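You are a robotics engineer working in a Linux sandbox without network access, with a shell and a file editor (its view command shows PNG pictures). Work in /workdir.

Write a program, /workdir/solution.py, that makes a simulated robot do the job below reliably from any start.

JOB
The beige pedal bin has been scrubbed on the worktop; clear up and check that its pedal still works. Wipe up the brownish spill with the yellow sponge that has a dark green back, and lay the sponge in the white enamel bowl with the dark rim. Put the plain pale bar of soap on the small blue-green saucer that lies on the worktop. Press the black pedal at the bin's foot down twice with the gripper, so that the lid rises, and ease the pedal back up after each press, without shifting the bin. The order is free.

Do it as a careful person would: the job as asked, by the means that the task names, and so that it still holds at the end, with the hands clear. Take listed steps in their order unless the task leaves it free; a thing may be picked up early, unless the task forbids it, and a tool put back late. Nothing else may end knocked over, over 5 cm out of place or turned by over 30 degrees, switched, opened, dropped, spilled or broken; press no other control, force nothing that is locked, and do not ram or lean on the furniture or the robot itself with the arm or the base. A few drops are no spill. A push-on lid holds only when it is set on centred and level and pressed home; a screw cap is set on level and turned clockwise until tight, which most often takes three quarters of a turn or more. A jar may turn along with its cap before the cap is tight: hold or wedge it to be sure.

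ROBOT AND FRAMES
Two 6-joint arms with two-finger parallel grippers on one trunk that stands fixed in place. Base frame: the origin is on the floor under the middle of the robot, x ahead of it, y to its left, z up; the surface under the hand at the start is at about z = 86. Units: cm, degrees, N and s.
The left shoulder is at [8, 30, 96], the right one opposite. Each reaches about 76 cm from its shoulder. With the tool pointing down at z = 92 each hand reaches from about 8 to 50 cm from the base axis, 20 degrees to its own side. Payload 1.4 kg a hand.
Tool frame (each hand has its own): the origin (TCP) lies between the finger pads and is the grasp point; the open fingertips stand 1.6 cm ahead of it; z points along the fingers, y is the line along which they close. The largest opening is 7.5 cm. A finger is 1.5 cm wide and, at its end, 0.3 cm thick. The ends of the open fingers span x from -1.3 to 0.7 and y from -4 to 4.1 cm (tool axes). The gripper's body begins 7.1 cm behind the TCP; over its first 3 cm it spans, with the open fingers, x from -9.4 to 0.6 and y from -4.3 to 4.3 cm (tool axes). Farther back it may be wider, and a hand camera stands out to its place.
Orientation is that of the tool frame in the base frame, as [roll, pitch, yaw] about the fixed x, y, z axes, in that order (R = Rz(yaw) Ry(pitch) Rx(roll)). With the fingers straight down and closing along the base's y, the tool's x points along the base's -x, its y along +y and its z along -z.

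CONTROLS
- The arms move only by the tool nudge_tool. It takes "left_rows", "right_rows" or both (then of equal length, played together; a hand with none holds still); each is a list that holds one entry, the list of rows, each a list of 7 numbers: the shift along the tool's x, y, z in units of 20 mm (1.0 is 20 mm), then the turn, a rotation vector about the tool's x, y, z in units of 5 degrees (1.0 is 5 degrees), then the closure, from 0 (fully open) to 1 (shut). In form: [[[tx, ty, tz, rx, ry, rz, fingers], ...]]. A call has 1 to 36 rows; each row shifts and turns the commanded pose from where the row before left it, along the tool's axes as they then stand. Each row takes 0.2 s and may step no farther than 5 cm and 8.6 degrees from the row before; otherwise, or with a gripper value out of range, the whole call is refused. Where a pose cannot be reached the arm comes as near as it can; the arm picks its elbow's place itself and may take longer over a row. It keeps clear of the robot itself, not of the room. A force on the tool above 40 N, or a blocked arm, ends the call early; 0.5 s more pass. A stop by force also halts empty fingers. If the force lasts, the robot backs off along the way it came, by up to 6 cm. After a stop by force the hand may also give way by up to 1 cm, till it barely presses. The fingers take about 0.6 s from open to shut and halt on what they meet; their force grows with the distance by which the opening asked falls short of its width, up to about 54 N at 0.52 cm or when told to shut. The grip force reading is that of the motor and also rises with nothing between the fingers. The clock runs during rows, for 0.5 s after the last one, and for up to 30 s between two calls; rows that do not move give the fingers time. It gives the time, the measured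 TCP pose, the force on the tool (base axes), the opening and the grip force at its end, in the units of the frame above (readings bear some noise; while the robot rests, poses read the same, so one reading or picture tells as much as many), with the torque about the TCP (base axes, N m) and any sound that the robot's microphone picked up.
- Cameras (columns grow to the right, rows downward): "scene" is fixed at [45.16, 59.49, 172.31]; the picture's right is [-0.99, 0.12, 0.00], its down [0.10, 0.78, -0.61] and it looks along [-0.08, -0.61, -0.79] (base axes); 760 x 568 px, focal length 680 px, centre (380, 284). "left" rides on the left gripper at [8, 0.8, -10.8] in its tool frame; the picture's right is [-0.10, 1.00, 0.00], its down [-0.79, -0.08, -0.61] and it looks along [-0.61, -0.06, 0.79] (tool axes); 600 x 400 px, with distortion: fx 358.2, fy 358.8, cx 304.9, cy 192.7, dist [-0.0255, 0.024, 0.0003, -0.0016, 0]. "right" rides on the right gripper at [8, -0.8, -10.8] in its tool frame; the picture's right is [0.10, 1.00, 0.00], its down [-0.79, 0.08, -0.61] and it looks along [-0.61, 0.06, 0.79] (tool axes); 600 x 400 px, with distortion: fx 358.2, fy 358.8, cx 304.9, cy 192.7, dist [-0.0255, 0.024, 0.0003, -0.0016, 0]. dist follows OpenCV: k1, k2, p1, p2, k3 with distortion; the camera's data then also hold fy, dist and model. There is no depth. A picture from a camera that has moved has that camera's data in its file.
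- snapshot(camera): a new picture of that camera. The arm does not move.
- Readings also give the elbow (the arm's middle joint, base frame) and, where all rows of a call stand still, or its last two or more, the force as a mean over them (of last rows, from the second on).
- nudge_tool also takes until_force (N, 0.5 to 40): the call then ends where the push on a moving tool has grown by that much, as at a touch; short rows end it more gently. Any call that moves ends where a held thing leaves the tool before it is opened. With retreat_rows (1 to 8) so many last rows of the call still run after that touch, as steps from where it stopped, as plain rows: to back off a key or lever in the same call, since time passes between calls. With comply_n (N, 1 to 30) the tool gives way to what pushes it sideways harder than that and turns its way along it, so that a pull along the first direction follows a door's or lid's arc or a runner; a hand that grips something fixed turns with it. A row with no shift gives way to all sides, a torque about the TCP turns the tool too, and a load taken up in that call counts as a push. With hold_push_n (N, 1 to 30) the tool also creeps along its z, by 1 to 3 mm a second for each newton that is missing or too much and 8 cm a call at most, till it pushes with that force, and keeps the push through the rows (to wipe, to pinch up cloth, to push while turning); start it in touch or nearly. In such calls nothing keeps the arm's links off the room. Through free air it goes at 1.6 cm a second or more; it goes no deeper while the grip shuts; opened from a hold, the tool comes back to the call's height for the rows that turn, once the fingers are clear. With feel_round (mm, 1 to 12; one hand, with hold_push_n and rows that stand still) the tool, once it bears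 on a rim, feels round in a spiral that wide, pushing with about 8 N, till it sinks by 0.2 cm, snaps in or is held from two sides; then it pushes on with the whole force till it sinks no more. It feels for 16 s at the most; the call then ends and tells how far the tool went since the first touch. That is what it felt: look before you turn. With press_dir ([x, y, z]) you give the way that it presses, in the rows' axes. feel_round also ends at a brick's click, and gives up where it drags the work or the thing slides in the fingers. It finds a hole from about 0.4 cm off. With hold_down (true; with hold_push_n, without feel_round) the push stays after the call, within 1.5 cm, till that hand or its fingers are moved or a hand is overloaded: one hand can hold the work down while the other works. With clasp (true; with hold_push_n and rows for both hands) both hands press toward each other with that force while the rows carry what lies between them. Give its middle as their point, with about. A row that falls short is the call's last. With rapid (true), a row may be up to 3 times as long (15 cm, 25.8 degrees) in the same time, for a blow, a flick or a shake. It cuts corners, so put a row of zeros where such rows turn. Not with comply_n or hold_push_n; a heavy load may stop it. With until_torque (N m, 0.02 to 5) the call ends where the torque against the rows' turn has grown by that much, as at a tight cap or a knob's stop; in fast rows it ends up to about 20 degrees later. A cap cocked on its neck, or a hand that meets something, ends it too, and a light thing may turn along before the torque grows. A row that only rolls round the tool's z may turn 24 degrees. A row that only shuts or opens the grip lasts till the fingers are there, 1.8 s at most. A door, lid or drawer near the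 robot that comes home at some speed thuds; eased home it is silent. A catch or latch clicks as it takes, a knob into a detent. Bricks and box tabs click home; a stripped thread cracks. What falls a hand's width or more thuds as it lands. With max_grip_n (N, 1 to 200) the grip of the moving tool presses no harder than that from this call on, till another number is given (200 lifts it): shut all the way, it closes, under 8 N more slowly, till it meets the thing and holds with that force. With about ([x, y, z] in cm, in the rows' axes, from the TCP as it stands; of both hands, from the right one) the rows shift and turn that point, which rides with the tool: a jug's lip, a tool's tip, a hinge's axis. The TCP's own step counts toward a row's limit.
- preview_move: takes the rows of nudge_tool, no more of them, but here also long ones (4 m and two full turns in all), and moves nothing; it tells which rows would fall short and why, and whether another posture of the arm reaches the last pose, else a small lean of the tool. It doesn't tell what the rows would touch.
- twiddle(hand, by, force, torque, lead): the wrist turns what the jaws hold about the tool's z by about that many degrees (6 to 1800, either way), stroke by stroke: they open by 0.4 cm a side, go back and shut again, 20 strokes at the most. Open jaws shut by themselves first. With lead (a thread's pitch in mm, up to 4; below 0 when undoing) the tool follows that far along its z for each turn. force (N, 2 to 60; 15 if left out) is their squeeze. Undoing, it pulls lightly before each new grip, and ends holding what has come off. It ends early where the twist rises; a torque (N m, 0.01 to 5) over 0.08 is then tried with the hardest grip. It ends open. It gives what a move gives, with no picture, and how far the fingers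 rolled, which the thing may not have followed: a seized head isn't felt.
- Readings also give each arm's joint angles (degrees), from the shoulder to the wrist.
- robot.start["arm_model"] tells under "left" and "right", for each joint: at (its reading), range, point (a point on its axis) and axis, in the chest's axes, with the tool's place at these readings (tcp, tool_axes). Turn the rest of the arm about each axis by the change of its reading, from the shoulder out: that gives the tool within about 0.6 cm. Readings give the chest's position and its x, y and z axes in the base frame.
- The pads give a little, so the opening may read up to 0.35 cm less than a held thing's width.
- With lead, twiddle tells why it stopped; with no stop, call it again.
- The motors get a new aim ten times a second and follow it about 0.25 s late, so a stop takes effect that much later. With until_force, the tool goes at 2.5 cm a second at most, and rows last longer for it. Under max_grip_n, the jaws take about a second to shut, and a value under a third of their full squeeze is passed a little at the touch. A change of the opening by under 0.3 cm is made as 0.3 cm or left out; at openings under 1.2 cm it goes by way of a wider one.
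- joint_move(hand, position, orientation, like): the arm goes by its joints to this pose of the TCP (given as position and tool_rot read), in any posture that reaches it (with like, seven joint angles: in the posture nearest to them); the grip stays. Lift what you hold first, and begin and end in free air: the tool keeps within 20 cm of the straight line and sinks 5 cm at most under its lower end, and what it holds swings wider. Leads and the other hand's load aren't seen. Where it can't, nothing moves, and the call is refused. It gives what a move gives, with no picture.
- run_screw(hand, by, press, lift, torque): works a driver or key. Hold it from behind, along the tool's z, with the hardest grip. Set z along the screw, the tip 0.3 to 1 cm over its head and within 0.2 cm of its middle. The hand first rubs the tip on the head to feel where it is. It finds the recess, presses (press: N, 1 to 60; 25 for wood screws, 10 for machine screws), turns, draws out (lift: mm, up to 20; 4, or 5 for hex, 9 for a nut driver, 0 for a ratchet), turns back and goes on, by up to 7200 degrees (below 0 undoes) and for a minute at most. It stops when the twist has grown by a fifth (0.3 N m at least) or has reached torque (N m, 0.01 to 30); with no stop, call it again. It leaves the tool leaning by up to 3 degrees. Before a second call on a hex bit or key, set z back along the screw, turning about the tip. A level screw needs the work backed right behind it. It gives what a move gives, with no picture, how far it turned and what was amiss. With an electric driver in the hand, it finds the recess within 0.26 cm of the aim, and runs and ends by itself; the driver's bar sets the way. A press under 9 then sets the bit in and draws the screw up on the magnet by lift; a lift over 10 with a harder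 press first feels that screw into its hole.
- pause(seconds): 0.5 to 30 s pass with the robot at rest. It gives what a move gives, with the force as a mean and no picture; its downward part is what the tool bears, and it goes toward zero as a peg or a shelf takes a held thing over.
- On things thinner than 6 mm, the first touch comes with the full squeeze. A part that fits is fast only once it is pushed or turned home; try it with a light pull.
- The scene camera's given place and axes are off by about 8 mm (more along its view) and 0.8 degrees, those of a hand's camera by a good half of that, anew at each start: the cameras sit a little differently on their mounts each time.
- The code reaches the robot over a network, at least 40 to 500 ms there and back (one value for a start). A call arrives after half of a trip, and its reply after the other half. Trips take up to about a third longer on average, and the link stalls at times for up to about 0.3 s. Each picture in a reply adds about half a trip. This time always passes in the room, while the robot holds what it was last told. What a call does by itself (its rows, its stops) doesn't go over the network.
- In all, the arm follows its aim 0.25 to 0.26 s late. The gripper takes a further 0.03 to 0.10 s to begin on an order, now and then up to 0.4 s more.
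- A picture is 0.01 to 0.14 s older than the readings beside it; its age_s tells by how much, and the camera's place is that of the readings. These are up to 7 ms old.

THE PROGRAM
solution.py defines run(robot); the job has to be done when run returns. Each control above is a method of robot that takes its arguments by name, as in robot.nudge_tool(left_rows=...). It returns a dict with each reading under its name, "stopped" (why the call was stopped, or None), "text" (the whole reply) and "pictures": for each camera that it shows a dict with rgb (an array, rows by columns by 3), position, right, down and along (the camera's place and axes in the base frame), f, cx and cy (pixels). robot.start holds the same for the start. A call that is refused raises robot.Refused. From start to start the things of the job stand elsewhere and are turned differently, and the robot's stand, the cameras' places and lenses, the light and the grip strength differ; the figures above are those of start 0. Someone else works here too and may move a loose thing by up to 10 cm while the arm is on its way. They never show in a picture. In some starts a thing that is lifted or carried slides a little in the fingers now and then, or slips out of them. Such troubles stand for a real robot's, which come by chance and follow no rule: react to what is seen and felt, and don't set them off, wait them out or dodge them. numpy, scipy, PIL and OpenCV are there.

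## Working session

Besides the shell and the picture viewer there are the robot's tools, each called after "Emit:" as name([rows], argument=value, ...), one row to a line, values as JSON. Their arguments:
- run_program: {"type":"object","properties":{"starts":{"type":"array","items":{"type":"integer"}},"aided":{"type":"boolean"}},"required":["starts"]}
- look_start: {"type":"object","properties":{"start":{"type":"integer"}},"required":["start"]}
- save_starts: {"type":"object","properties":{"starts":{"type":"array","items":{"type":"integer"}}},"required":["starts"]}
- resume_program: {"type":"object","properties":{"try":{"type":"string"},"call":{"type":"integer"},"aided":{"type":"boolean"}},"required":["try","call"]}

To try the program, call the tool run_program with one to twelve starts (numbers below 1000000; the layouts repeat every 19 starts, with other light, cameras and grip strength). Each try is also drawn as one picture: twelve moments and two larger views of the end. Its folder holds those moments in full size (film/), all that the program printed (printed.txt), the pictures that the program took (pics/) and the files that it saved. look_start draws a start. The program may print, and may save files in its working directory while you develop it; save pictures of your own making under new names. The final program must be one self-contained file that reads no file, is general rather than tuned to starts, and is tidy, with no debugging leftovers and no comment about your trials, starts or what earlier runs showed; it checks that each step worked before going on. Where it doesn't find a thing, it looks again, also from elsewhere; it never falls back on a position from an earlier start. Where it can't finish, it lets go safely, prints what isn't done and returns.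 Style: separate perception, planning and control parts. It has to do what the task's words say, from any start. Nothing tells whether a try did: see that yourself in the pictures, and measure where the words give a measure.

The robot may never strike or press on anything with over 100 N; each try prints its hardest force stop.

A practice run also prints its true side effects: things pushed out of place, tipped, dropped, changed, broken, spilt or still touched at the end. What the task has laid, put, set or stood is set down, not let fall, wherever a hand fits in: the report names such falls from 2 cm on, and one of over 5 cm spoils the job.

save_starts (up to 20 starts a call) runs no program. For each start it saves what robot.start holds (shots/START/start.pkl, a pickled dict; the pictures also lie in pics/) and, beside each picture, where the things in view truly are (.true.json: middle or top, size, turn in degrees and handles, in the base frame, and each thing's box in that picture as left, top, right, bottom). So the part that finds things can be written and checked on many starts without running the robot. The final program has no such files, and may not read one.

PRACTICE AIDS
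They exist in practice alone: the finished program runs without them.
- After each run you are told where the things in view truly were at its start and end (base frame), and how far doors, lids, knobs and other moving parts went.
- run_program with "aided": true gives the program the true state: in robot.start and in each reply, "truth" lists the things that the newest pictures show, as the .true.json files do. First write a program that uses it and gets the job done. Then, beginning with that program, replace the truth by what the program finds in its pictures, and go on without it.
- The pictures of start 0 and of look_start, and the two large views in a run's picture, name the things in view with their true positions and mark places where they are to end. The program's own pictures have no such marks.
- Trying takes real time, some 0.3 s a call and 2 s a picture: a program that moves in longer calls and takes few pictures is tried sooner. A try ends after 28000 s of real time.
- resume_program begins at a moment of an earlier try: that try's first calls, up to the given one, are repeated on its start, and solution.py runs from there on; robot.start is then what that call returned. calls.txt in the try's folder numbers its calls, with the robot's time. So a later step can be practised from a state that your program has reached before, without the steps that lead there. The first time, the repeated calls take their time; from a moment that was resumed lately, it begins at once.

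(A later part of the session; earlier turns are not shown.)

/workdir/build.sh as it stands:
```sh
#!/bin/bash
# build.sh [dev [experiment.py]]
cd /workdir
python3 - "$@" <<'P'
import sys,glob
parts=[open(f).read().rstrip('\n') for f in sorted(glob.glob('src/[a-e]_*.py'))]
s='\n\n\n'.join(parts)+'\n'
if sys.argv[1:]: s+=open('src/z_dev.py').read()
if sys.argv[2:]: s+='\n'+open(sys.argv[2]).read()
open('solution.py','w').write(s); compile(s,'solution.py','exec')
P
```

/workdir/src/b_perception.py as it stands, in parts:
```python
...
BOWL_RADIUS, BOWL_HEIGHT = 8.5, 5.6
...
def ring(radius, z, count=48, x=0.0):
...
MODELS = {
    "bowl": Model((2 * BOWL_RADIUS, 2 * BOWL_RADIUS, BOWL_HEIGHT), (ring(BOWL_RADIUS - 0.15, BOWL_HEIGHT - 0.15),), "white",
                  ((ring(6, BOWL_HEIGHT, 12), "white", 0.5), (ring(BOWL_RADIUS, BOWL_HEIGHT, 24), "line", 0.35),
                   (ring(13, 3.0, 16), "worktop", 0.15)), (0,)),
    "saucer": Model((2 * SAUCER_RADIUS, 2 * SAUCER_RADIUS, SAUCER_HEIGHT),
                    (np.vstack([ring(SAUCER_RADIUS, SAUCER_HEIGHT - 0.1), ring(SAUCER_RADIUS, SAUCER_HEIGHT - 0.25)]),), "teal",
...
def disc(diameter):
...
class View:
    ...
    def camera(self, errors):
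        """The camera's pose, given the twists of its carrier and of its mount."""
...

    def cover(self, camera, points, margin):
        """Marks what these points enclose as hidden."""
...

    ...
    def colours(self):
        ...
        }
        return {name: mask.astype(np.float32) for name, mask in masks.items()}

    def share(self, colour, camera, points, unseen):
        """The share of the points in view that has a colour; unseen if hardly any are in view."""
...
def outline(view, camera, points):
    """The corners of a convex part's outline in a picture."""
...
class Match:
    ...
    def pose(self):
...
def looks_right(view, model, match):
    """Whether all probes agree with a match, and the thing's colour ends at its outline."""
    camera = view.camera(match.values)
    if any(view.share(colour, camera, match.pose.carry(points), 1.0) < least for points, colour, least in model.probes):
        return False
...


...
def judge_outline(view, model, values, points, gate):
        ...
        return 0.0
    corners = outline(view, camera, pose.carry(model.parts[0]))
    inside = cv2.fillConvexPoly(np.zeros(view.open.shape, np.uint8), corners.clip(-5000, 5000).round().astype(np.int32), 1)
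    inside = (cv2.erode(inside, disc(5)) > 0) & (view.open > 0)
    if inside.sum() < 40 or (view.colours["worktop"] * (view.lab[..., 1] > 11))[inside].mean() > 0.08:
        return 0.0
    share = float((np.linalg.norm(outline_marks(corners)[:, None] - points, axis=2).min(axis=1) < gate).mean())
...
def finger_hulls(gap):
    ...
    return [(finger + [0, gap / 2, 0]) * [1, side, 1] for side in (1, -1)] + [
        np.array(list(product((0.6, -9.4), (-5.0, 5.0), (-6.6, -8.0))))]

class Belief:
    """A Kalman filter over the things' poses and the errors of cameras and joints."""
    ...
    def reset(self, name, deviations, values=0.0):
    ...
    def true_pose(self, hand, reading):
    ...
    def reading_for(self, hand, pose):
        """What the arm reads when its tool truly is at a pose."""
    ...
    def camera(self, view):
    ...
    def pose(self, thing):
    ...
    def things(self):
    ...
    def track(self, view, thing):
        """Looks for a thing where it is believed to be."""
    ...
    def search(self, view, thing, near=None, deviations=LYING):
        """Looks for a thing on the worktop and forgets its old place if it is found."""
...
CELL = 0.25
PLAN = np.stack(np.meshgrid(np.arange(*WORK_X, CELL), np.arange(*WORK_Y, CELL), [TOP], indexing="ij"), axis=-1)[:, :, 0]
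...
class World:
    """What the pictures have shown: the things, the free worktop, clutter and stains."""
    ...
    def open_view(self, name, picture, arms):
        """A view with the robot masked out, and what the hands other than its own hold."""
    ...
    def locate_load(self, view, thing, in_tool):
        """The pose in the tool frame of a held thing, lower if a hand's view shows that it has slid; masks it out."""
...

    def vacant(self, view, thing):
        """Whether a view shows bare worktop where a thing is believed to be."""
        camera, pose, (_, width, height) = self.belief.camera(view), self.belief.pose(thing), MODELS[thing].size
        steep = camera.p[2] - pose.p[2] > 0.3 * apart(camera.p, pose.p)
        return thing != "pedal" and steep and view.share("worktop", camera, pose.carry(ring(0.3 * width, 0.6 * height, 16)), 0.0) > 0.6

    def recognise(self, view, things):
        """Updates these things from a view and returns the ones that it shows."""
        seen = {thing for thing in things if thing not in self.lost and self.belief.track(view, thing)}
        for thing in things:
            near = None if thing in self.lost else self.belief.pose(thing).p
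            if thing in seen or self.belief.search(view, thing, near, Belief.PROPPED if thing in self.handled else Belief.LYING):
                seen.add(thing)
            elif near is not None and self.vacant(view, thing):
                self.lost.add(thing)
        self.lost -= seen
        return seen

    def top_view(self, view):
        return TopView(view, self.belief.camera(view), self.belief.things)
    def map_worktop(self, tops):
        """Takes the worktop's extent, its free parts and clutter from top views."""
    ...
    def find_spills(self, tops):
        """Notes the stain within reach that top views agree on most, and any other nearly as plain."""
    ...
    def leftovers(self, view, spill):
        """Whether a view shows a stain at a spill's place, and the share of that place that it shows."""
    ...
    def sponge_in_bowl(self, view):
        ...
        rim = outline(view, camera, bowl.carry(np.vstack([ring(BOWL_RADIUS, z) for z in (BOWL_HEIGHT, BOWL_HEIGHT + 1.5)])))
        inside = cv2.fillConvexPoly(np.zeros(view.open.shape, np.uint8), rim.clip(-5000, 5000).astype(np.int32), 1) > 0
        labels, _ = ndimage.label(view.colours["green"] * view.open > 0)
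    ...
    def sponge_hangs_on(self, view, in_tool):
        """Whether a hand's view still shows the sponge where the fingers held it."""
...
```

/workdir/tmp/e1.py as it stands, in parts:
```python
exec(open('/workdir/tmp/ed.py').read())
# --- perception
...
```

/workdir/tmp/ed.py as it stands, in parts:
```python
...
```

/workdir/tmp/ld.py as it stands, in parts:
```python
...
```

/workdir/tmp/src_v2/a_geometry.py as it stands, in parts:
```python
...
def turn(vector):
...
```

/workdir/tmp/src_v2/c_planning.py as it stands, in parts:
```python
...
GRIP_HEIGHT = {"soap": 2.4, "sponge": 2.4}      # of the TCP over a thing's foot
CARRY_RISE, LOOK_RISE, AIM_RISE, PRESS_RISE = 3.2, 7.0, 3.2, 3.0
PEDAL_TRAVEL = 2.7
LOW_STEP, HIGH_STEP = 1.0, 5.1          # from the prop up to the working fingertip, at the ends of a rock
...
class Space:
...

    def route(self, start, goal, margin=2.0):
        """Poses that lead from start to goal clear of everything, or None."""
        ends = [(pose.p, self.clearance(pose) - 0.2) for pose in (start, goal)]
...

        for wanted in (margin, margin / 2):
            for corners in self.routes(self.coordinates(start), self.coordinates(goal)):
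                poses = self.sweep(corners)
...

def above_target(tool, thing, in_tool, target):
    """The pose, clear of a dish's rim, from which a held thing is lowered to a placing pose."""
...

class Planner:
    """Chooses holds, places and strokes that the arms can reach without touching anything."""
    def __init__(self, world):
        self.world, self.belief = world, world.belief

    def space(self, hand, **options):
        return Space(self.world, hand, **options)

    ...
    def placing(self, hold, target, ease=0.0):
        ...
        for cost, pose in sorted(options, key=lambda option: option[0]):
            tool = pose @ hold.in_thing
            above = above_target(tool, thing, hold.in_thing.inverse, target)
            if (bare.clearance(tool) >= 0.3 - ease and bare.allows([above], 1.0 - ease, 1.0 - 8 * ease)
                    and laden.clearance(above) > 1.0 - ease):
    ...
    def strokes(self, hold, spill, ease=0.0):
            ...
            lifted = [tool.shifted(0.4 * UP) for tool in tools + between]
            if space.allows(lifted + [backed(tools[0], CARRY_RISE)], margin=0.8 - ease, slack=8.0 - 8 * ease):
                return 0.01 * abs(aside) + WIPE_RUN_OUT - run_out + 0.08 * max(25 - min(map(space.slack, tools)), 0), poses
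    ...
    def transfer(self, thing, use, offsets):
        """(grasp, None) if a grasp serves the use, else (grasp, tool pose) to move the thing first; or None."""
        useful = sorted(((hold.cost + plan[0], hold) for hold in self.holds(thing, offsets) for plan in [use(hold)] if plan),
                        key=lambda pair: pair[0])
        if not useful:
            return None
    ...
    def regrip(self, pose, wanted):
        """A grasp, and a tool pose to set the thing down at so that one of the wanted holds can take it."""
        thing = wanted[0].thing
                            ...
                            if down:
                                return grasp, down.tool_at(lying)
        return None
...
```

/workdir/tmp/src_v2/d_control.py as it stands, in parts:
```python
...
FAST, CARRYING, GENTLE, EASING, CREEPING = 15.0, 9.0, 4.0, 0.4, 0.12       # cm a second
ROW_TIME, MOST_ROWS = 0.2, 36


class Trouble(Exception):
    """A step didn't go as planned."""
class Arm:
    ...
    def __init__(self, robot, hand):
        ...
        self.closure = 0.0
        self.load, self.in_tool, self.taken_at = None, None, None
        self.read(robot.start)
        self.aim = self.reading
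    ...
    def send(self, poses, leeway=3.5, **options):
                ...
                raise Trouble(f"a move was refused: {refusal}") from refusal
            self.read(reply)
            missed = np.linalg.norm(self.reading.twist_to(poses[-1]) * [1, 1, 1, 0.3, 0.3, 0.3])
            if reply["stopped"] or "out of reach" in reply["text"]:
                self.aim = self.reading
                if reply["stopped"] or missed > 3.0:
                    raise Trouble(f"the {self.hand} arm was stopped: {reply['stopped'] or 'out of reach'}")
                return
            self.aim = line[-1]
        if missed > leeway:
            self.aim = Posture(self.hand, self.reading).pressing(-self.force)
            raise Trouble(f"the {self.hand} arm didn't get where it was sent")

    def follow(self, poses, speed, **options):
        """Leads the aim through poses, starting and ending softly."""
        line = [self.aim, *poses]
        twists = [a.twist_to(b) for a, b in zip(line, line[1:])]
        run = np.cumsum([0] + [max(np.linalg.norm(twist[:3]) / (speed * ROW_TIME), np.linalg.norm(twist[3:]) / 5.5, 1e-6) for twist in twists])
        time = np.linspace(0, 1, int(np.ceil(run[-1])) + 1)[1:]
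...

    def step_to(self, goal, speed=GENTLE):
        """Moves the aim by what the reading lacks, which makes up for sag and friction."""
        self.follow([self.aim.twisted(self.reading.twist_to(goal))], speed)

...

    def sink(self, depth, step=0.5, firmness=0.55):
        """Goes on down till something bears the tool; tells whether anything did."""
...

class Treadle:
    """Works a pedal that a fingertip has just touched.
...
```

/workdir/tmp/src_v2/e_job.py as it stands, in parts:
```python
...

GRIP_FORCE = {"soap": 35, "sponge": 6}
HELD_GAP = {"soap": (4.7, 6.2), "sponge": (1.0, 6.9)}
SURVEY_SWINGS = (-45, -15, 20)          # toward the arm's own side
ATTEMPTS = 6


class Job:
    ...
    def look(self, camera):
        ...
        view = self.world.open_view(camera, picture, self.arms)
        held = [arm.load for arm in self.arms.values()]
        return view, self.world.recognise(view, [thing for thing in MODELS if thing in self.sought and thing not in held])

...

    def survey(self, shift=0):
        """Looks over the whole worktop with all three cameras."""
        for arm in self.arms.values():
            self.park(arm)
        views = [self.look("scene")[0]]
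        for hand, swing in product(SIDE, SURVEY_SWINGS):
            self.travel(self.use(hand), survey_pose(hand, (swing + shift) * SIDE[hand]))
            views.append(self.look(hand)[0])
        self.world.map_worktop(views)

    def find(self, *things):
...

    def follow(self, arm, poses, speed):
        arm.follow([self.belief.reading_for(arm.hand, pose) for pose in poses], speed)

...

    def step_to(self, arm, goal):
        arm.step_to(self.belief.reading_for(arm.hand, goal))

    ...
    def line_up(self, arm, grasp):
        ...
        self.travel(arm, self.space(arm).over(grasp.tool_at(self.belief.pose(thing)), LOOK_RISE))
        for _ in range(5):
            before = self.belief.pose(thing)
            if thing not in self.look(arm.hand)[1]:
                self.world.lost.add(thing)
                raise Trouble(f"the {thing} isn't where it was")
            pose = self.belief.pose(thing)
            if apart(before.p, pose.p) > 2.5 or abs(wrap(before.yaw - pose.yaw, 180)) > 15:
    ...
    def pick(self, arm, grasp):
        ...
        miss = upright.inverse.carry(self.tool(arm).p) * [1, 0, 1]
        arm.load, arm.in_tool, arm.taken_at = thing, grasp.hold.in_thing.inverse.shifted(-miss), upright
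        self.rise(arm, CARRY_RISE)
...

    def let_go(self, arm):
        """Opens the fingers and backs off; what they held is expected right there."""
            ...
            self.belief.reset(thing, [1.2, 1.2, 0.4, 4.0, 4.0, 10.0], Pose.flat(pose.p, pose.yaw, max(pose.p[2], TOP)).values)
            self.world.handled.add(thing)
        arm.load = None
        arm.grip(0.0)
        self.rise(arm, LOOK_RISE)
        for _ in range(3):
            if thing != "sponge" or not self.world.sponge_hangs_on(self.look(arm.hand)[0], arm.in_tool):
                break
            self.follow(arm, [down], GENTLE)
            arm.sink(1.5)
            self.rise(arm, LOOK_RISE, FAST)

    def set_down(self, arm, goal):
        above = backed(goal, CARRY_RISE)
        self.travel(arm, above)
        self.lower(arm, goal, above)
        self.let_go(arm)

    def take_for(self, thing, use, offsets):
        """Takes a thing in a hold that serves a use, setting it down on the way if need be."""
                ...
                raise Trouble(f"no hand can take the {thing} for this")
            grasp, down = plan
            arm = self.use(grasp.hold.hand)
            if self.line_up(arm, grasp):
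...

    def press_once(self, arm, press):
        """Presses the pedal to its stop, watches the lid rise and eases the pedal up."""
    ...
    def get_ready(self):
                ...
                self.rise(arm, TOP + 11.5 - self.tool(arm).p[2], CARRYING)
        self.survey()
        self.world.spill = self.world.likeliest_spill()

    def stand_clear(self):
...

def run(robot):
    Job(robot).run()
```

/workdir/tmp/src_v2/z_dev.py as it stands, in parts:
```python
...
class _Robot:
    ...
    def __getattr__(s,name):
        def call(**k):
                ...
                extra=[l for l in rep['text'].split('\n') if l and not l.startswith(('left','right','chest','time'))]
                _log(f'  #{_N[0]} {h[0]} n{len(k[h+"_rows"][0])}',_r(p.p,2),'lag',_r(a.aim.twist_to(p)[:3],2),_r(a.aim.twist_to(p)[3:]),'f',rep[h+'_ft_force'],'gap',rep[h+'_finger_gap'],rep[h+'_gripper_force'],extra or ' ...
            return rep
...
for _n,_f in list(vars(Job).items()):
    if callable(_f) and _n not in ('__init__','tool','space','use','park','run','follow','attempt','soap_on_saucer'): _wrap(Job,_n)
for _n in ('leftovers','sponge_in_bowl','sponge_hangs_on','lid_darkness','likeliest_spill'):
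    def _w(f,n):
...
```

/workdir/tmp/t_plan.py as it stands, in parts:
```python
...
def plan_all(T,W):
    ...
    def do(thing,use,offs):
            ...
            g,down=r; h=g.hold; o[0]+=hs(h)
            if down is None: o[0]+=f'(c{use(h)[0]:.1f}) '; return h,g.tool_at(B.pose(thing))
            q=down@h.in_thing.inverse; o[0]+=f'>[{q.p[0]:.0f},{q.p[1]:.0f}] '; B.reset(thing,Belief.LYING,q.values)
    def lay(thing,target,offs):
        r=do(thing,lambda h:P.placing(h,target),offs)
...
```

```bash
cd /workdir; cat > tmp/e2.py <<'P'
exec(open('/workdir/tmp/ed.py').read())
# --- planning
sub(c,'''CARRY_RISE, LOOK_RISE, AIM_RISE, PRESS_RISE = 3.2, 7.0, 3.2, 3.0
''','''LOOK_RISE, AIM_RISE, PRESS_RISE = 7.0, 3.2, 3.0
SLIDE_ROOM = 2.0                        # kept free under a load, which may slide down in the fingers
''')
between(c,'def above_target(','class Planner:','''def approach(thing, in_tool, resting, rim=0.0):
    """The tool poses, over a rim of that height and down, by which a held thing is lowered to rest."""
    down = resting @ in_tool.inverse
    lowest = carry_balls(down, load_balls(thing, in_tool))[:, 2].min() - 0.5
    return backed(down, max(TOP + rim + 1.6 - lowest, AIM_RISE)), down


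''')
sub(c,'''            tool = pose @ hold.in_thing
            above = above_target(tool, thing, hold.in_thing.inverse, target)
''','''            above, tool = approach(thing, hold.in_thing.inverse, pose, MODELS[target].size[2])
''')
sub(c,'backed(tools[0], CARRY_RISE)','backed(tools[0], AIM_RISE)')
sub(c,'''        self.world, self.belief = world, world.belief

    def space(''','''        self.world, self.belief = world, world.belief
        self.shunned = set()            # holds from which the camera didn't make the thing out

    def space(''')
sub(c,'''        useful = sorted(((hold.cost + plan[0], hold) for hold in self.holds(thing, offsets) for plan in [use(hold)] if plan),
                        key=lambda pair: pair[0])
''','''        plans = ((hold, use(hold)) for hold in self.holds(thing, offsets))
        useful = sorted(((hold.cost + plan[0] + 2 * (hold in self.shunned), hold) for hold, plan in plans if plan), key=lambda pair: pair[0])
''')
sub(c,'''else (grasp, tool pose) to move the thing first; or None."""''','''else (grasp, pose to move the thing to first); or None."""''')
sub(c,'''"""A grasp, and a tool pose to set the thing down at so that''','''"""A grasp, and a pose to set the thing down at so that''')
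sub(c,'''return grasp, down.tool_at(lying)''','''return grasp, down.tool_at(lying) @ grasp.hold.in_thing.inverse''')
sub(c,'''    def route(self, start, goal, margin=2.0):
''','''    def route(self, start, goal):
''')
sub(c,'''        for wanted in (margin, margin / 2):
''','''        for wanted in (1.5 + SLIDE_ROOM, 2.0, 1.0) if len(self.balls) > self.own else (2.0, 1.0):
''')
# --- control
sub(d,'''ROW_TIME, MOST_ROWS = 0.2, 36
''','''ROW_TIME, MOST_ROWS = 0.2, 36
GRIP_FORCE = {"soap": 35, "sponge": 6}
HELD_GAP = {"soap": (4.7, 6.2), "sponge": (1.0, 6.9)}
''')
sub(d,'''        self.load, self.in_tool, self.taken_at = None, None, None
''','''        self.load, self.in_tool, self.taken_from = None, None, None
        self.astray = False             # whether the last move ended far from its aim
''')
between(d,'''            self.read(reply)
            missed =''','    def follow(','''            self.read(reply)
            cut_short = reply["stopped"] or "out of reach" in reply["text"]
            self.aim = self.reading if cut_short else line[-1]
            if self.load and ("left the tool" in reply["text"] or self.gap < HELD_GAP[self.load][0]):
                thing, self.load = self.load, None
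                raise Trouble(f"the {thing} slipped out of the fingers")
            if reply["stopped"]:
                raise Trouble(f"the {self.hand} arm was stopped: {reply['stopped']}")
            if cut_short:
                break
        was_astray, self.astray = self.astray, np.linalg.norm(self.reading.twist_to(poses[-1]) * [1, 1, 1, 0.3, 0.3, 0.3]) > leeway
        if self.astray:
            if was_astray:              # the robot has given up the old aim
                self.aim = self.reading
            raise Trouble(f"the {self.hand} arm didn't get where it was sent")

''')
between(d,'    def sink(','class Treadle:','''    def sink(self, depth, step=0.5, firmness=0.55, clear=-np.inf):
        """Goes on down till something bears the tool; tells whether anything did.

        Sticking joints feel like a light touch, so only a firm one counts on the part of the way that should be clear.
        """
        free, start = self.lag, self.reading.p[2]
        for _ in range(int(np.ceil(depth / step))):
            self.follow([self.aim.shifted(-step * UP)], GENTLE)
            if self.lag > free + (firmness if start - self.reading.p[2] > clear else 1.6):
                return True
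        return False


''')
# --- job
sub(e,'''GRIP_FORCE = {"soap": 35, "sponge": 6}
HELD_GAP = {"soap": (4.7, 6.2), "sponge": (1.0, 6.9)}
''','')
sub(e,'ATTEMPTS = 6\n','ATTEMPTS = 6\nMOST_SLIDE = 1.4                        # a thing that has slid farther in the fingers is gripped anew\n')
sub(e,'''        held = [arm.load for arm in self.arms.values()]
''','''        for arm in self.arms.values():
            if arm.load and arm.hand == camera:
                arm.in_tool = self.world.locate_load(view, arm.load, arm.in_tool)
        held = [arm.load for arm in self.arms.values()]
''')
sub(e,'''    def survey(self, shift=0):
        """Looks over the whole worktop with all three cameras."""''','''    def glances(self, point, hand):
        """Pictures of a place from one side after another, each taken only when it is asked for."""
        yield self.look_toward(point, hand)
        yield self.look("scene")
        yield self.look_toward(point, other_hand(hand))

    def survey(self, shift=0):
        """Looks over the whole worktop with all three cameras; returns the top views."""''')
sub(e,'''        self.world.map_worktop(views)
''','''        tops = [self.world.top_view(view) for view in views]
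        self.world.map_worktop(tops)
        return tops
''')
sub(e,'''    def follow(self, arm, poses, speed):
        arm.follow([self.belief.reading_for(arm.hand, pose) for pose in poses], speed)''','''    def follow(self, arm, poses, speed, **options):
        arm.follow([self.belief.reading_for(arm.hand, pose) for pose in poses], speed, **options)''')
sub(e,'''        for _ in range(5):
            before = self.belief.pose(thing)
            if thing not in self.look(arm.hand)[1]:
                self.world.lost.add(thing)
                raise Trouble(f"the {thing} isn't where it was")
''','''        sighted = False
        for looks in range(5):
            before = self.belief.pose(thing)
            sighted |= thing in self.look(arm.hand)[1]
            if looks and not sighted:
                self.planner.shunned.add(grasp.hold)
                self.world.lost.add(thing)
            if thing in self.world.lost:
                raise Trouble(f"the {thing} isn't where it was")
''')
between(e,'''        arm.load, arm.in_tool, arm.taken_at =''','    def let_go(','''        gripped = grasp.hold.in_thing.inverse.shifted(-miss)
        arm.load, arm.in_tool, arm.taken_from = thing, gripped, upright @ gripped
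        self.world.handled.add(thing)
        self.world.lost.add(thing)
        self.rise(arm, AIM_RISE + SLIDE_ROOM)
        self.look(arm.hand)
        if np.linalg.norm(arm.in_tool.p - gripped.p) > MOST_SLIDE:
            raise Trouble(f"the {thing} slid in the fingers")

    def bring(self, arm, resting, rim=0.0):
        """Carries the load to above the pose at which it is to rest, and looks how it is held now."""
        above, _ = approach(arm.load, arm.in_tool, resting, rim)
        self.travel(arm, self.space(arm).over(above, SLIDE_ROOM))
        self.look(arm.hand)

    def lower(self, arm, resting, rim=0.0):
        """Comes down with the load till it rests."""
        above, down = approach(arm.load, arm.in_tool, resting, rim)
        self.follow(arm, [above], GENTLE)
        self.step_to(arm, down.twisted(down.twist_to(above) * 1.2 / (above.p[2] - down.p[2])))
        if not arm.sink(4.5, clear=self.tool(arm).p[2] - down.p[2] - 0.4) and self.tool(arm).p[2] > down.p[2]:
            raise Trouble(f"the {arm.load} didn't come to rest")

''')
sub(e,'''            self.world.handled.add(thing)
        arm.load = None''','''            self.world.lost.discard(thing)
        arm.load = None''')
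between(e,'''        for _ in range(3):
            if thing != "sponge" or''','    def take_for(','''        for _ in range(3):
            view, _ = self.look(arm.hand)
            if thing != "sponge" or not self.world.sponge_hangs_on(view, arm.in_tool):
                break
            self.follow(arm, [down], GENTLE)
            arm.sink(1.5)
            self.rise(arm, LOOK_RISE, FAST)

    def set_down(self, arm, resting):
        self.bring(arm, resting)
        self.lower(arm, resting)
        self.let_go(arm)

''')
sub(e,'''            grasp, down = plan
''','''            grasp, stopover = plan
''')
sub(e,'''                if down is None:
                    return arm, grasp.hold
                self.set_down(arm, down)''','''                if stopover is None:
                    return arm, grasp.hold
                self.set_down(arm, stopover)''')
between(e,'''        self.look("scene")
        for _ in range(3):
            before = self.belief.pose(target)''','    def press_once(','''        rim = MODELS[target].size[2]
        self.look("scene")
        for _ in range(3):
            before = self.belief.pose(target)
            plan = self.planner.placing(hold, target) or self.planner.placing(hold, target, ease=0.5)
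            if not plan:
                raise Trouble(f"the {target} is out of reach")
            self.bring(arm, plan[1], rim)
            self.look("scene")
            if target in self.world.lost:
                raise Trouble(f"the {target} isn't where it was")
            shift = (self.belief.pose(target).p - before.p) * [1, 1, 0]
            if np.linalg.norm(shift) < 1.0:
                break
        self.lower(arm, plan[1].shifted(shift), rim)
        self.let_go(arm)
        return arm.hand

    def recover(self):
        """Puts back what is still held and brings the hands up, after a step went wrong."""
        for arm in self.arms.values():
            with suppress(Trouble):
                if arm.load:
                    self.set_down(arm, arm.taken_from)
            with suppress(Trouble):
                if arm.load:
                    arm.sink(14.0, clear=self.tool(arm).carry(arm.in_tool.p)[2] - TOP - 0.4)
            with suppress(Trouble):
                if arm.closure or self.tool(arm).p[2] < TOP + LOOK_RISE:
                    self.let_go(arm)

    # ---- The steps

    def soap_on_saucer(self):
        soap, saucer = self.belief.pose("soap"), self.belief.pose("saucer")
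        return apart(soap.p, saucer.p) < 2.8 and soap.R[2, 2] > 0.97

    def put_soap_on_saucer(self):
        self.find("soap", "saucer")
        if not self.soap_on_saucer():
            hand, unseen = self.lay("soap", "saucer", (0, 1.2, 2.2, 2.8)), {"soap", "saucer"}
            for _, seen in self.glances(self.belief.pose("saucer").p, hand):
                unseen -= seen
                if not unseen:
                    break
            else:
                self.world.lost |= unseen
                raise Trouble("the soap isn't seen on the saucer")
        if not self.soap_on_saucer():
            raise Trouble("the soap lies off the saucer's middle")
        self.sought.remove("soap")

    def wipe(self, spill):
        """Draws the sponge over a spill and leaves it beside the place; returns the hand that did it."""
        arm, hold = self.take_for("sponge", lambda hold: self.planner.strokes(hold, spill), (0, 1.0))
        plan = self.planner.strokes(hold, spill) or self.planner.strokes(hold, spill, ease=0.5)
        if not plan:
            raise Trouble("the spill is out of reach")
        self.bring(arm, plan[1][0])
        self.lower(arm, plan[1][0])
        first, *others = (pose @ arm.in_tool.inverse for pose in plan[1])
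        depth = self.belief.reading_for(arm.hand, first).p[2] - arm.aim.p[2] + 0.1
        for corner in (*others, first):
            self.follow(arm, [corner.shifted(-depth * UP)], GENTLE, leeway=8.0)
        self.step_to(arm, self.tool(arm).shifted(0.3 * UP), leeway=8.0)
        self.let_go(arm)
        return arm.hand

    def is_wiped(self, spill, hand):
        for view, _ in self.glances(spill.mean(axis=0), hand):
            stained, shown = self.world.leftovers(view, spill)
            if stained or shown > 0.7:
                break
        return not stained

    def wipe_spill(self):
        if not self.world.spills:
            self.world.find_spills(self.survey(-12))
        if not self.world.spills:
            raise Trouble("found no spill")
        for spill in list(self.world.spills):
            self.find("sponge")
            if not self.is_wiped(spill, self.wipe(spill)):
                raise Trouble("some of the spill is left")
            self.world.spills.pop(0)

    def sponge_in_bowl(self, hand):
        glances = self.glances(self.belief.pose("bowl").p, hand)
        return any("bowl" in seen and self.world.sponge_in_bowl(view) for view, seen in glances)

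    def put_sponge_in_bowl(self):
        self.find("bowl")
        bowl = self.belief.pose("bowl").p
        maybe_there = "sponge" in self.world.lost or apart(self.belief.pose("sponge").p, bowl) < BOWL_RADIUS
        if not (maybe_there and self.sponge_in_bowl(nearer_hand(bowl))):
            self.find("sponge")
            if not self.sponge_in_bowl(self.lay("sponge", "bowl", (0, 1.2, 2.2, 3.2))):
                self.world.lost.add("sponge")
                raise Trouble("the sponge isn't seen in the bowl")
        self.sought.remove("sponge")

''')
sub(e,'''    def step_to(self, arm, goal):
        arm.step_to(self.belief.reading_for(arm.hand, goal))''','''    def step_to(self, arm, goal, **options):
        arm.step_to(self.belief.reading_for(arm.hand, goal), **options)''')
sub(d,'''    def step_to(self, goal, speed=GENTLE):''','''    def step_to(self, goal, **options):''')
sub(d,'''self.reading.twist_to(goal))], speed)''','''self.reading.twist_to(goal))], GENTLE, **options)''')
sub(e,'''        self.survey()
        self.world.spill = self.world.likeliest_spill()
''','''        self.world.find_spills(self.survey())
''')
# --- dev logger
between(z,"for _n in ('leftovers'","def run(robot):",'''for _n in ('leftovers','sponge_in_bowl','sponge_hangs_on','lid_darkness','find_spills','locate_load','vacant'):
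    def _w(f,n):
        def g(s,*a):
            r=f(s,*a)
            if n=='find_spills': _log(n,[(_r(q.mean(0)[:2]),len(q)*CELL**2) for q in s.spills])
            elif n=='locate_load': _log(n,'slide',_r(np.linalg.norm(r.p-a[2].p)))
            elif n=='vacant': r and _log('VACANT',a[1])
            else: _log(n,'=>',r)
            return r
        return g
    setattr(World,_n,_w(getattr(World,_n),_n))
''')
sub(z,"'attempt','soap_on_saucer')","'attempt','soap_on_saucer','glances')")
sub(z,"_log(f'  #{_N[0]} {h[0]} n{len(k[h+\"_rows\"][0])}',_r(p.p,2),'lag',_r(a.aim.twist_to(p)[:3],2),_r(a.aim.twist_to(p)[3:])","q=a.aim\n                for row in k[h+'_rows'][0]: q=q@Pose(np.array(row[:3])*2,turn(np.array(row[3:6])*5))\n                _log(f'  #{_N[0]} {h[0]} n{len(k[h+\"_rows\"][0])}',_r(p.p,2),'lag',_r(q.twist_to(p)[:3],2),_r(q.twist_to(p)[3:])")
P
python3 tmp/e2.py && ./build.sh dev && grep -n "CARRY_RISE\|above_target\|taken_at\|\.spill\b" src/[a-e]*.py; cat tmp/t_plan.py
```

```text
exec(open('/workdir/tmp/lays.py').read())
def hs(h): return f'{h.hand[0]}{h.tilt}/{h.offset}'
def world(i,rng=None):
    T,W=layout(i); ped=T['pedal'].p
    W.spill=ring(4.6,0)+ped+[-5,-37.5,0]
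    W.clutter_distance=np.maximum(np.hypot(*(PLAN-ped-[1,-70,0])[...,:2].T).T-3.5,0)
    W.bare=(PLAN[...,0]>ped[0]-20)&(np.hypot(*(PLAN-ped-[15,0,0])[...,:2].T).T>17)
    return T,W
def plan_all(T,W):
    P=Planner(W); B=W.belief; o=['']
    def do(thing,use,offs):
        for k in range(3):
            r=P.transfer(thing,use,offs)
            if not r: o[0]+='NONE '; return
            g,down=r; h=g.hold; o[0]+=hs(h)
            if down is None: o[0]+=f'(c{use(h)[0]:.1f}) '; return h,g.tool_at(B.pose(thing))
            q=down@h.in_thing.inverse; o[0]+=f'>[{q.p[0]:.0f},{q.p[1]:.0f}] '; B.reset(thing,Belief.LYING,q.values)
    def lay(thing,target,offs):
        r=do(thing,lambda h:P.placing(h,target),offs)
        if r:
            h,tool=r; it=h.in_thing.inverse; q=P.placing(h,target)[1]; pl=q@h.in_thing
            S=P.space(h.hand,gap=5.5,load=load_balls(thing,it),ignored=[thing]); rt=S.route(S.over(tool,CARRY_RISE),above_target(pl,thing,it,target))
            o[0]+='s%.1f st%.1f '%(apart(q.p,B.pose(target).p),Posture(h.hand,pl).stretch)+(f'z{max(p.p[2] for p in rt):.0f} ' if rt else 'NOROUTE ')
        B.reset(thing,Belief.LYING,B.pose(target).shifted([0,0,.9]).values)
    o[0]+='soap '; lay('soap','saucer',(0,1.2,2.2,2.8))
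    o[0]+='| wipe '; r=do('sponge',lambda h:P.strokes(h,W.spill),(0,1.0))
    if r: B.reset('sponge',Belief.LYING,P.strokes(r[0],W.spill)[1][0].values)
    o[0]+='| bowl '; lay('sponge','bowl',(0,1.2,2.2,3.2))
    r=P.pedal_press(); o[0]+='| pedal '+(f'{r.hand[0]} {r.bearing} {r.lean}' if r else 'NONE')
    return o[0]
if __name__=='__main__':
  for i in (map(int,sys.argv[1:]) if sys.argv[1:] else range(19)):
    t0=time.process_time(); print(i,plan_all(*world(i)),'%.1fs'%(time.process_time()-t0),flush=True)
```

```bash
cd /workdir; export OMP_NUM_THREADS=1; cat > tmp/t_open.py <<'P'
# open-loop perception on a recorded run: every snapshot is fed to a fresh World
exec(open('/workdir/tmp/ld.py').read())
import glob,types
NAMES={'pedal':'pedal','bowl':'corn basin','saucer':'saucer','sponge':'sponge','soap':'olive soap bar'}
def openloop(d,upto=10**9,hook=None):
    rec=pickle.load(open(d+'/rec.pkl','rb')); rb=types.SimpleNamespace(start=rec[0][2]); arms={h:Arm(rb,h) for h in SIDE}; W=World(); B=W.belief
    near=[];vac=[];sl=[];T={}; sought=set(MODELS); rel0={}
    for i,(n,k,r) in enumerate(rec[:upto]):
        for t in r.get('truth',[]): T[t['name']]=t
        if n=='nudge_tool':
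            h='left' if 'left_rows' in k else 'right'; a=arms[h]; clo=k[h+'_rows'][0][-1][6]; tool=B.true_pose(h,a.reading); a.read(r)
            if clo>0.9 and not a.closure:
                th=min(('soap','sponge'),key=lambda t:np.linalg.norm(B.pose(t).p-tool.p)); p=B.pose(th); tool=B.true_pose(h,a.reading)
                a.load=th; it=tool.inverse@Pose.flat(p.p,azimuth(tool.R[:,1])-90,86); a.in_tool=Pose(it.p*[1,0,1],it.R); W.handled.add(th)
                if NAMES[th] in T: rel0=(a.reading.inverse.carry(T[NAMES[th]]['centre']),a.in_tool)
            if a.load and (clo<0.1 or 'left the tool' in r['text']):
                p=tool@a.in_tool; B.reset(a.load,[1.2,1.2,.4,4,4,10],Pose.flat(p.p,p.yaw,max(p.p[2],TOP)).values)
                if clo>0.1: W.lost.add(a.load)
                a.load=None
            a.closure=clo
        if n=='snapshot':
            cam=k['camera']; v=W.open_view(cam,r['pictures'][cam],arms); a=arms.get(cam)
            if hook: hook(i,v,W,arms,T)
            if a and a.load:
                it=W.locate_load(v,a.load,rel0[1] if rel0 else a.in_tool); a.in_tool=it
                if rel0: sl.append('#%d %s %.1f(%.1f)'%(i,a.load[:2],np.linalg.norm(it.p-rel0[1].p),-(a.reading.R@(a.reading.inverse.carry(T[NAMES[a.load]]['centre'])-rel0[0]))[2]))
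            lost=set(W.lost); seen=W.recognise(v,[t for t in MODELS if t not in [a.load for a in arms.values()]])
            vac+=[f'#{i}{cam[0]} {t}' for t in W.lost-lost]
            if a and not a.load:
                for t in ('soap','sponge'):
                    if NAMES[t] in T and T[NAMES[t]]['centre'][2]<88 and np.linalg.norm(a.reading.p-T[NAMES[t]]['centre'])<10: near.append((i,t in seen))
            for t in seen:
                if NAMES[t] in T and i>12 and apart(B.pose(t).p,T[NAMES[t]]['centre'])>2.6: vac.append(f'#{i}{cam[0]} OFF {t} %.1f'%apart(B.pose(t).p,T[NAMES[t]]['centre']))
    return W,arms,f"{d[5:]} near {sum(s for _,s in near)}/{len(near)} missed {[i for i,s in near if not s]} lost {vac[:8]} slides {sl}"
if __name__=='__main__':
    for d in sorted(glob.glob(sys.argv[1]))[int(sys.argv[2])::2]: print(openloop(d)[2],flush=True)
P
time (python3 tmp/t_open.py 'runs/02[89]*' 0 > tmp/o0.txt 2>&1 & python3 tmp/t_open.py 'runs/02[89]*' 1 > tmp/o1.txt 2>&1; wait); cat tmp/o0.txt tmp/o1.txt | cut -c1-300
```

```text
028_start2 near 5/5 missed [] lost ['#42r OFF pedal 8.7'] slides ['#32 so 0.0(-0.1)', '#76 sp 0.0(0.1)']
028_start4 near 9/9 missed [] lost ['#47r bowl', '#70r bowl', '#93r bowl', '#108s OFF sponge 3.3', '#110s sponge'] slides ['#34 so 0.0(0.2)']
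029_start1 near 7/7 missed [] lost [] slides []
029_start11 near 11/11 missed [] lost [] slides []
029_start13 near 14/14 missed [] lost [] slides []
029_start22 near 7/7 missed [] lost ['#9l saucer', '#9l bowl'] slides []
029_start5 near 8/8 missed [] lost [] slides []
029_start8 near 7/7 missed [] lost ['#120s OFF sponge 4.2', '#131s OFF sponge 4.3'] slides []
028_start3 near 6/6 missed [] lost ['#9l saucer', '#9l bowl', '#9l sponge', '#71r OFF soap 5.9', '#73r OFF soap 5.1'] slides ['#32 so 0.0(0.1)', '#80 sp 0.0(0.6)']
028_start6 near 10/10 missed [] lost [] slides ['#35 so 0.0(0.6)', '#101 sp 0.0(0.3)']
029_start10 near 23/23 missed [] lost [] slides []
029_start12 near 11/11 missed [] lost [] slides []
029_start15 near 10/10 missed [] lost [] slides []
029_start23 near 12/12 missed [] lost ['#181r sponge'] slides []
029_start7 near 17/17 missed [] lost [] slides []
029_start9 near 8/8 missed [] lost [] slides []
real	1m54.676s
user	3m2.737s
sys	0m2.324s
```

```bash
cd /workdir; export OMP_NUM_THREADS=1; python3 - <<'P'
exec(open('/workdir/tmp/ed.py').read())
t='/workdir/tmp/t_plan.py'
sub(t,"W.spill=ring(4.6,0)+ped+[-5,-37.5,0]","W.spill=ring(4.6,0)+ped+[-5,-37.5,0]; W.spills=[W.spill]; W.edge_distance=np.maximum(PLAN[...,0]-ped[0]+20,0)")
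sub(t,"q=down@h.in_thing.inverse;","q=down;")
sub(t,"rt=S.route(S.over(tool,CARRY_RISE),above_target(pl,thing,it,target))","ab=approach(thing,it,q,MODELS[target].size[2])[0]; hi=S.over(ab,SLIDE_ROOM); rt=S.route(S.over(tool,5.2),hi)")
sub(t,"""(f'z{max(p.p[2] for p in rt):.0f} ' if rt""","""(f'in{apart(hi.p,ab.p):.1f} z{max(p.p[2] for p in rt):.0f} c{min(S.clearance(p) for p in rt):.1f} ' if rt""")
P
(python3 tmp/t_plan.py 0 1 2 3 4 5 6 7 8 9 > tmp/p0.txt 2>&1 & python3 tmp/t_plan.py 10 11 12 13 14 15 16 17 18 > tmp/p1.txt 2>&1; wait); cat tmp/p0.txt tmp/p1.txt
```

```text
0 soap l35/0(c0.0) s0.0 st48.8 in0.8 z95 c4.7 | wipe r20/0(c0.0) | bowl r45/0(c0.0) s0.0 st48.5 in1.0 z98 c3.6 | pedal l 0 -24 2.7s
1 soap l40/0(c0.0) s0.0 st49.8 in0.9 z95 c4.5 | wipe r20/0(c0.0) | bowl r49/0(c0.7) s0.7 st49.8 in1.1 z98 c3.7 | pedal l 0 -24 2.2s
2 soap r49/1.2(c0.3) s0.0 st49.6 in1.1 z95 c4.7 | wipe r20/0(c0.0) | bowl r52/2.2(c4.4) s2.0 st50.3 in1.2 z98 c3.9 | pedal l 0 -24 2.1s
3 soap r40/0(c0.0) s0.0 st49.1 in0.9 z95 c4.3 | wipe r20/0(c0.0) | bowl r52/1.2(c3.9) s1.4 st50.8 in1.2 z98 c3.9 | pedal l -15 24 2.1s
4 soap l45/0(c0.3) s0.0 st49.4 in1.1 z95 c4.9 | wipe r28/0(c0.1) | bowl r45/0(c0.0) s0.0 st48.8 in1.0 z98 c3.7 | pedal l 0 -24 2.1s
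5 soap l45/0(c0.0) s0.0 st48.6 in1.0 z95 c4.4 | wipe r20/0(c0.0) | bowl r45/0(c0.3) s0.0 st50.3 in1.0 z98 c3.6 | pedal l 0 24 2.1s
6 soap l49/1.2(c0.4) s0.0 st50.1 in1.1 z95 c4.0 | wipe l20/0(c0.0) | bowl r40/0(c0.0) s0.0 st49.9 in0.9 z98 c3.6 | pedal l 15 -24 2.1s
7 soap l45/0(c0.3) s0.0 st49.9 in1.1 z95 c5.0 | wipe r20/0(c0.0) | bowl r49/1.2(c0.7) s0.7 st49.9 in1.1 z98 c3.7 | pedal l 0 -24 2.2s
8 soap r45/0(c0.7) s0.7 st50.0 in1.1 z95 c4.9 | wipe r10/0(c0.0) | bowl r45/0(c0.3) s0.0 st49.5 in1.1 z98 c3.6 | pedal l -15 24 2.0s
9 soap l35/0(c0.0) s0.0 st48.5 in0.8 z95 c4.5 | wipe r20/0(c0.0) | bowl r45/0(c0.0) s0.0 st49.8 in1.0 z98 c3.6 | pedal l 0 -24 2.1s
10 soap l49/1.2(c0.6) s0.0 st50.3 in1.1 z95 c5.0 | wipe r20/0(c0.0) | bowl r45/0(c0.0) s0.0 st49.6 in1.0 z98 c3.6 | pedal l 0 -24 2.2s
11 soap r52/1.2(c1.6) s0.7 st50.0 in1.2 z95 c5.2 | wipe r20/0(c0.0) | bowl r49/0(c0.3) s0.0 st50.0 in1.1 z98 c3.7 | pedal l -15 24 2.1s
12 soap l45/0(c0.3) s0.0 st49.8 in1.1 z95 c5.0 | wipe r20/0(c0.0) | bowl r40/0(c0.0) s0.0 st48.1 in0.9 z98 c3.6 | pedal l 0 -24 2.2s
13 soap l40/0(c0.0) s0.0 st48.3 in0.9 z95 c4.6 | wipe r20/0(c0.0) | bowl r49/1.2(c0.3) s0.0 st49.6 in1.1 z98 c3.7 | pedal l 0 -24 2.3s
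14 soap l52/1.2(c2.1) s0.7 st50.4 in1.2 z95 c5.2 | wipe l20/0(c0.0) | bowl r49/1.2(c0.3) s0.0 st49.5 in1.1 z98 c3.7 | pedal l 30 -24 2.0s
15 soap l49/1.2(c0.3) s0.0 st49.9 in1.1 z95 c5.0 | wipe r20/0(c0.0) | bowl r45/0(c0.0) s0.0 st48.4 in1.0 z98 c3.6 | pedal l 0 -24 2.0s
16 soap l35/0(c0.0) s0.0 st48.9 in0.8 z95 c4.4 | wipe r20/0(c0.0) | bowl r49/1.2(c0.7) s0.7 st49.9 in1.1 z98 c3.7 | pedal l 0 -24 2.4s
17 soap l49/0(c0.3) s0.0 st49.3 in1.1 z95 c4.8 | wipe r20/0(c0.0) | bowl r45/0(c0.0) s0.0 st49.4 in1.0 z98 c3.7 | pedal l 0 -24 2.0s
18 soap l40/0(c0.0) s0.0 st49.6 in0.9 z95 c4.5 | wipe r20/0(c0.0) | bowl r45/0(c0.7) s0.7 st50.1 in1.1 z98 c3.7 | pedal l 0 -24 2.3s
```

```bash
cd /workdir; export OMP_NUM_THREADS=1; cat > tmp/t_ov.py <<'P'
__name__='x'; exec(open('/workdir/tmp/t_open.py').read())
ims=[]
def draw(v,W,im,col):
    cam=W.belief.camera(v)
    for t,p in W.belief.things.items():
        for part in MODELS[t].parts:
            if ((p.carry(part)-cam.p)@cam.R[:,2]).min()>1: cv2.polylines(im,[outline(v,cam,p.carry(part)).clip(-3000,3000).astype(np.int32)],True,col,1)
for a in sys.argv[1:]:
    run,n=a.split(':'); n=int(n); keep=[]
    def hook(i,v,W,arms,T):
        if i==n:
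            im=(v.rgb[...,::-1]*255*(0.6+0.4*v.open[...,None])).astype(np.uint8).copy(); draw(v,W,im,(255,0,0)); keep.extend([v,im])
    W,_,_=openloop('runs/'+run,n+1,hook); v,im=keep; draw(v,W,im,(0,0,255))
    m=np.dstack([v.colours[c]*255 for c in ('white','black','worktop')]).astype(np.uint8)
    ims.append(np.hstack([cv2.resize(x if v.name=='scene' else x[::-1,::-1],(600,400)) for x in (im,m)]))
cv2.imwrite('tmp/v.png',np.vstack(ims))
P
python3 tmp/t_ov.py 028_start4:47 028_start2:42 029_start22:9
```

```text
(no output)
```

View /workdir/tmp/v.png

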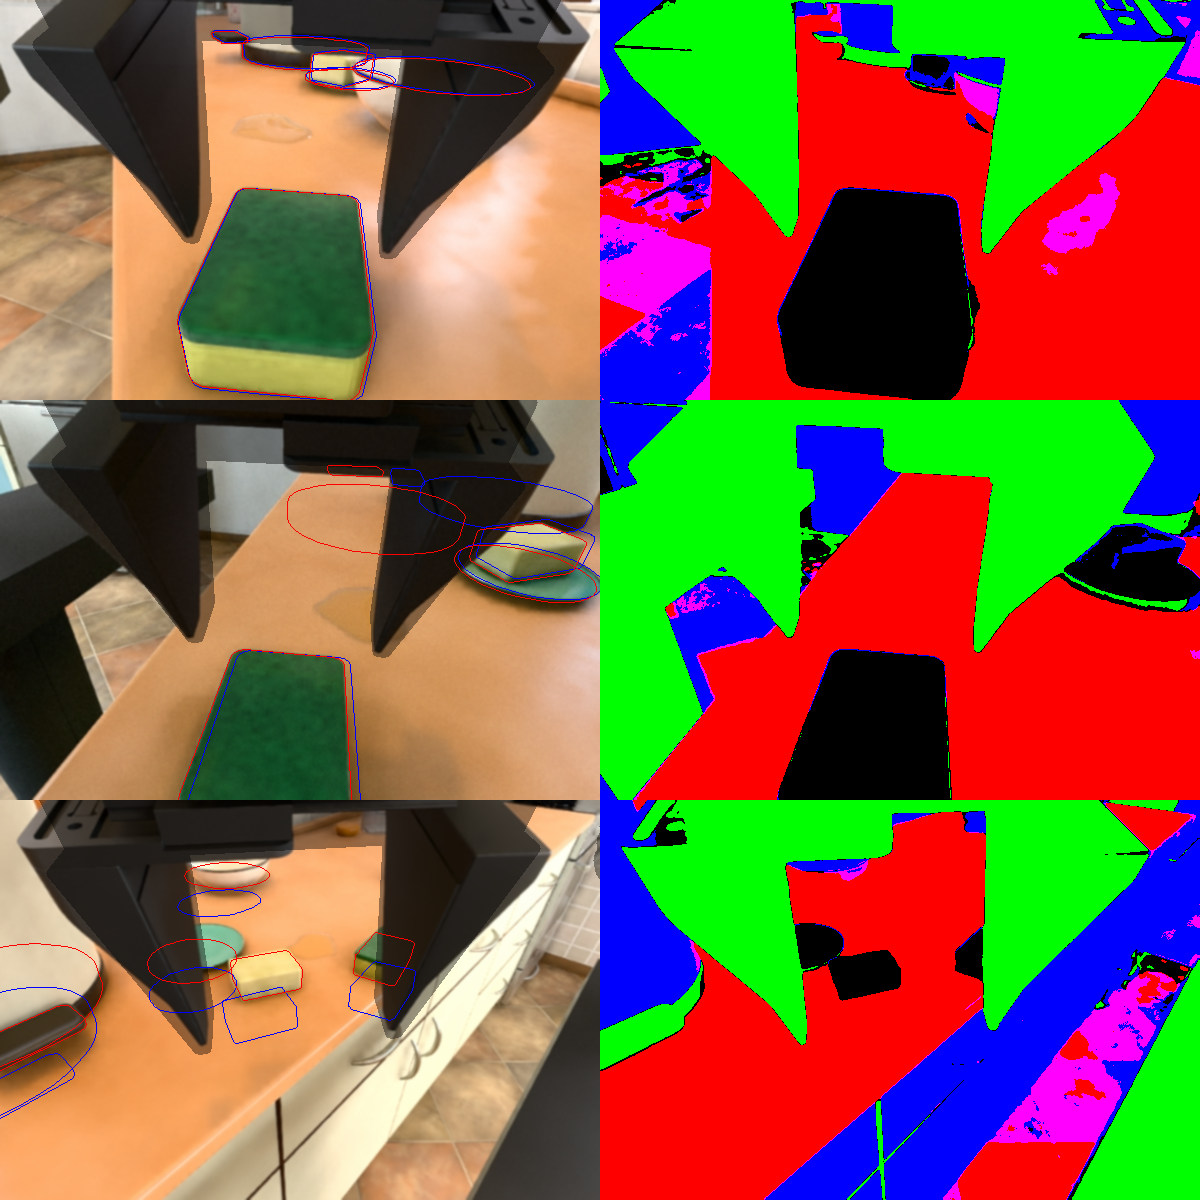

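```bash
cd /workdir; export OMP_NUM_THREADS=1; cat > tmp/e3.py <<'P'
exec(open('/workdir/tmp/ed.py').read())
sub(b,'''        }
        return {name: mask.astype''','''        }
        masks["bare"] = masks["worktop"] & (a > 11)
        return {name: mask.astype''')
sub(b,'''    corners = outline(view, camera, pose.carry(model.parts[0]))
    inside = cv2.fillConvexPoly(np.zeros(view.open.shape, np.uint8), corners.clip(-5000, 5000).round().astype(np.int32), 1)
    inside = (cv2.erode(inside, disc(5)) > 0) & (view.open > 0)
    if inside.sum() < 40 or (view.colours["worktop"] * (view.lab[..., 1] > 11))[inside].mean() > 0.08:
''','''    corners = outline(view, camera, pose.carry(model.parts[0]))
    inside = (cv2.erode(view.region(corners), disc(5)) > 0) & (view.open > 0)
    if inside.sum() < 40 or view.colours["bare"][inside].mean() > 0.08:
''')
sub(b,'''    def cover(self, camera''','''    def region(self, corners):
        """The pixels within a convex outline."""
        return cv2.fillConvexPoly(np.zeros(self.open.shape, np.uint8), corners.clip(-5000, 5000).round().astype(np.int32), 1)

    def cover(self, camera''')
sub(b,'''inside = cv2.fillConvexPoly(np.zeros(view.open.shape, np.uint8), rim.clip(-5000, 5000).astype(np.int32), 1) > 0''','''inside = view.region(rim) > 0''')
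sub(b,'''    if any(view.share(colour, camera, match.pose.carry(points), 1.0) < least for''','''    if any(view.share(colour, camera, match.pose.carry(points), 0.2) < least for''')
sub(b,'''"""Whether all probes agree with a match, and''','''"""Whether the probes bear a match out, and''')
sub(b,'np.array(list(product((0.6, -9.4), (-5.0, 5.0), (-6.6, -8.0))))','np.array(list(product((0.9, -9.4), (-5.0, 5.0), (-6.3, -8.0))))')
between(b,'    def vacant(','    def top_view(','''    def vacant(self, view, thing):
        """Whether a view shows bare worktop where a thing is believed to be; None if that place is hidden."""
        camera, pose, (length, width, height) = self.belief.camera(view), self.belief.pose(thing), MODELS[thing].size
        bare = view.share("bare", camera, pose.carry(ring(0.38 * min(length, width), 0.85 * height, 24)), None)
        return None if bare is None else bare > 0.5 and camera.p[2] - pose.p[2] > 0.3 * apart(camera.p, pose.p)

    def recognise(self, view, things):
        """Updates these things from a view and returns the ones that it shows."""
        seen = {thing for thing in things if thing not in self.lost and self.belief.track(view, thing)}
        for thing in (thing for thing in things if thing not in seen):
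            near, vacant = (None, False) if thing in self.lost else (self.belief.pose(thing).p, self.vacant(view, thing))
            if vacant is not None and self.belief.search(view, thing, near, Belief.PROPPED if thing in self.handled else Belief.LYING):
                seen.add(thing)
            elif vacant:
                self.lost.add(thing)
        self.lost -= seen
        return seen

''')
P
python3 tmp/e3.py; time (python3 tmp/t_open.py 'runs/02[89]*' 0 > tmp/o0.txt 2>&1 & python3 tmp/t_open.py 'runs/02[89]*' 1 > tmp/o1.txt 2>&1; wait); cat tmp/o0.txt tmp/o1.txt | cut -c1-300
```

```text
028_start2 near 5/5 missed [] lost [] slides ['#32 so 0.0(-0.1)', '#76 sp 0.0(0.1)']
028_start4 near 9/9 missed [] lost ['#108s OFF sponge 3.3', '#110s sponge'] slides ['#34 so 0.0(0.2)']
029_start1 near 7/7 missed [] lost [] slides []
029_start11 near 11/11 missed [] lost ['#61r soap'] slides []
029_start13 near 14/14 missed [] lost [] slides []
029_start22 near 7/7 missed [] lost ['#9l bowl', '#9l saucer'] slides []
029_start5 near 8/8 missed [] lost [] slides []
029_start8 near 7/7 missed [] lost ['#120s OFF sponge 4.2', '#131s OFF sponge 4.3'] slides []
028_start3 near 6/6 missed [] lost ['#9l bowl', '#9l sponge', '#9l saucer', '#71r OFF soap 5.9', '#73r OFF soap 5.1'] slides ['#32 so 0.0(0.1)', '#80 sp 0.0(0.6)']
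028_start6 near 10/10 missed [] lost [] slides ['#35 so 0.0(0.6)', '#101 sp 0.0(0.3)']
029_start10 near 23/23 missed [] lost [] slides []
029_start12 near 11/11 missed [] lost [] slides []
029_start15 near 10/10 missed [] lost [] slides []
029_start23 near 12/12 missed [] lost ['#110r sponge', '#181r sponge'] slides []
029_start7 near 17/17 missed [] lost [] slides []
029_start9 near 8/8 missed [] lost [] slides []
real	1m50.006s
user	2m51.881s
sys	0m2.311s
```

```bash
cd /workdir; export OMP_NUM_THREADS=1; python3 tmp/t_ov.py 029_start23:110 029_start11:61
```

```text
(no output)
```

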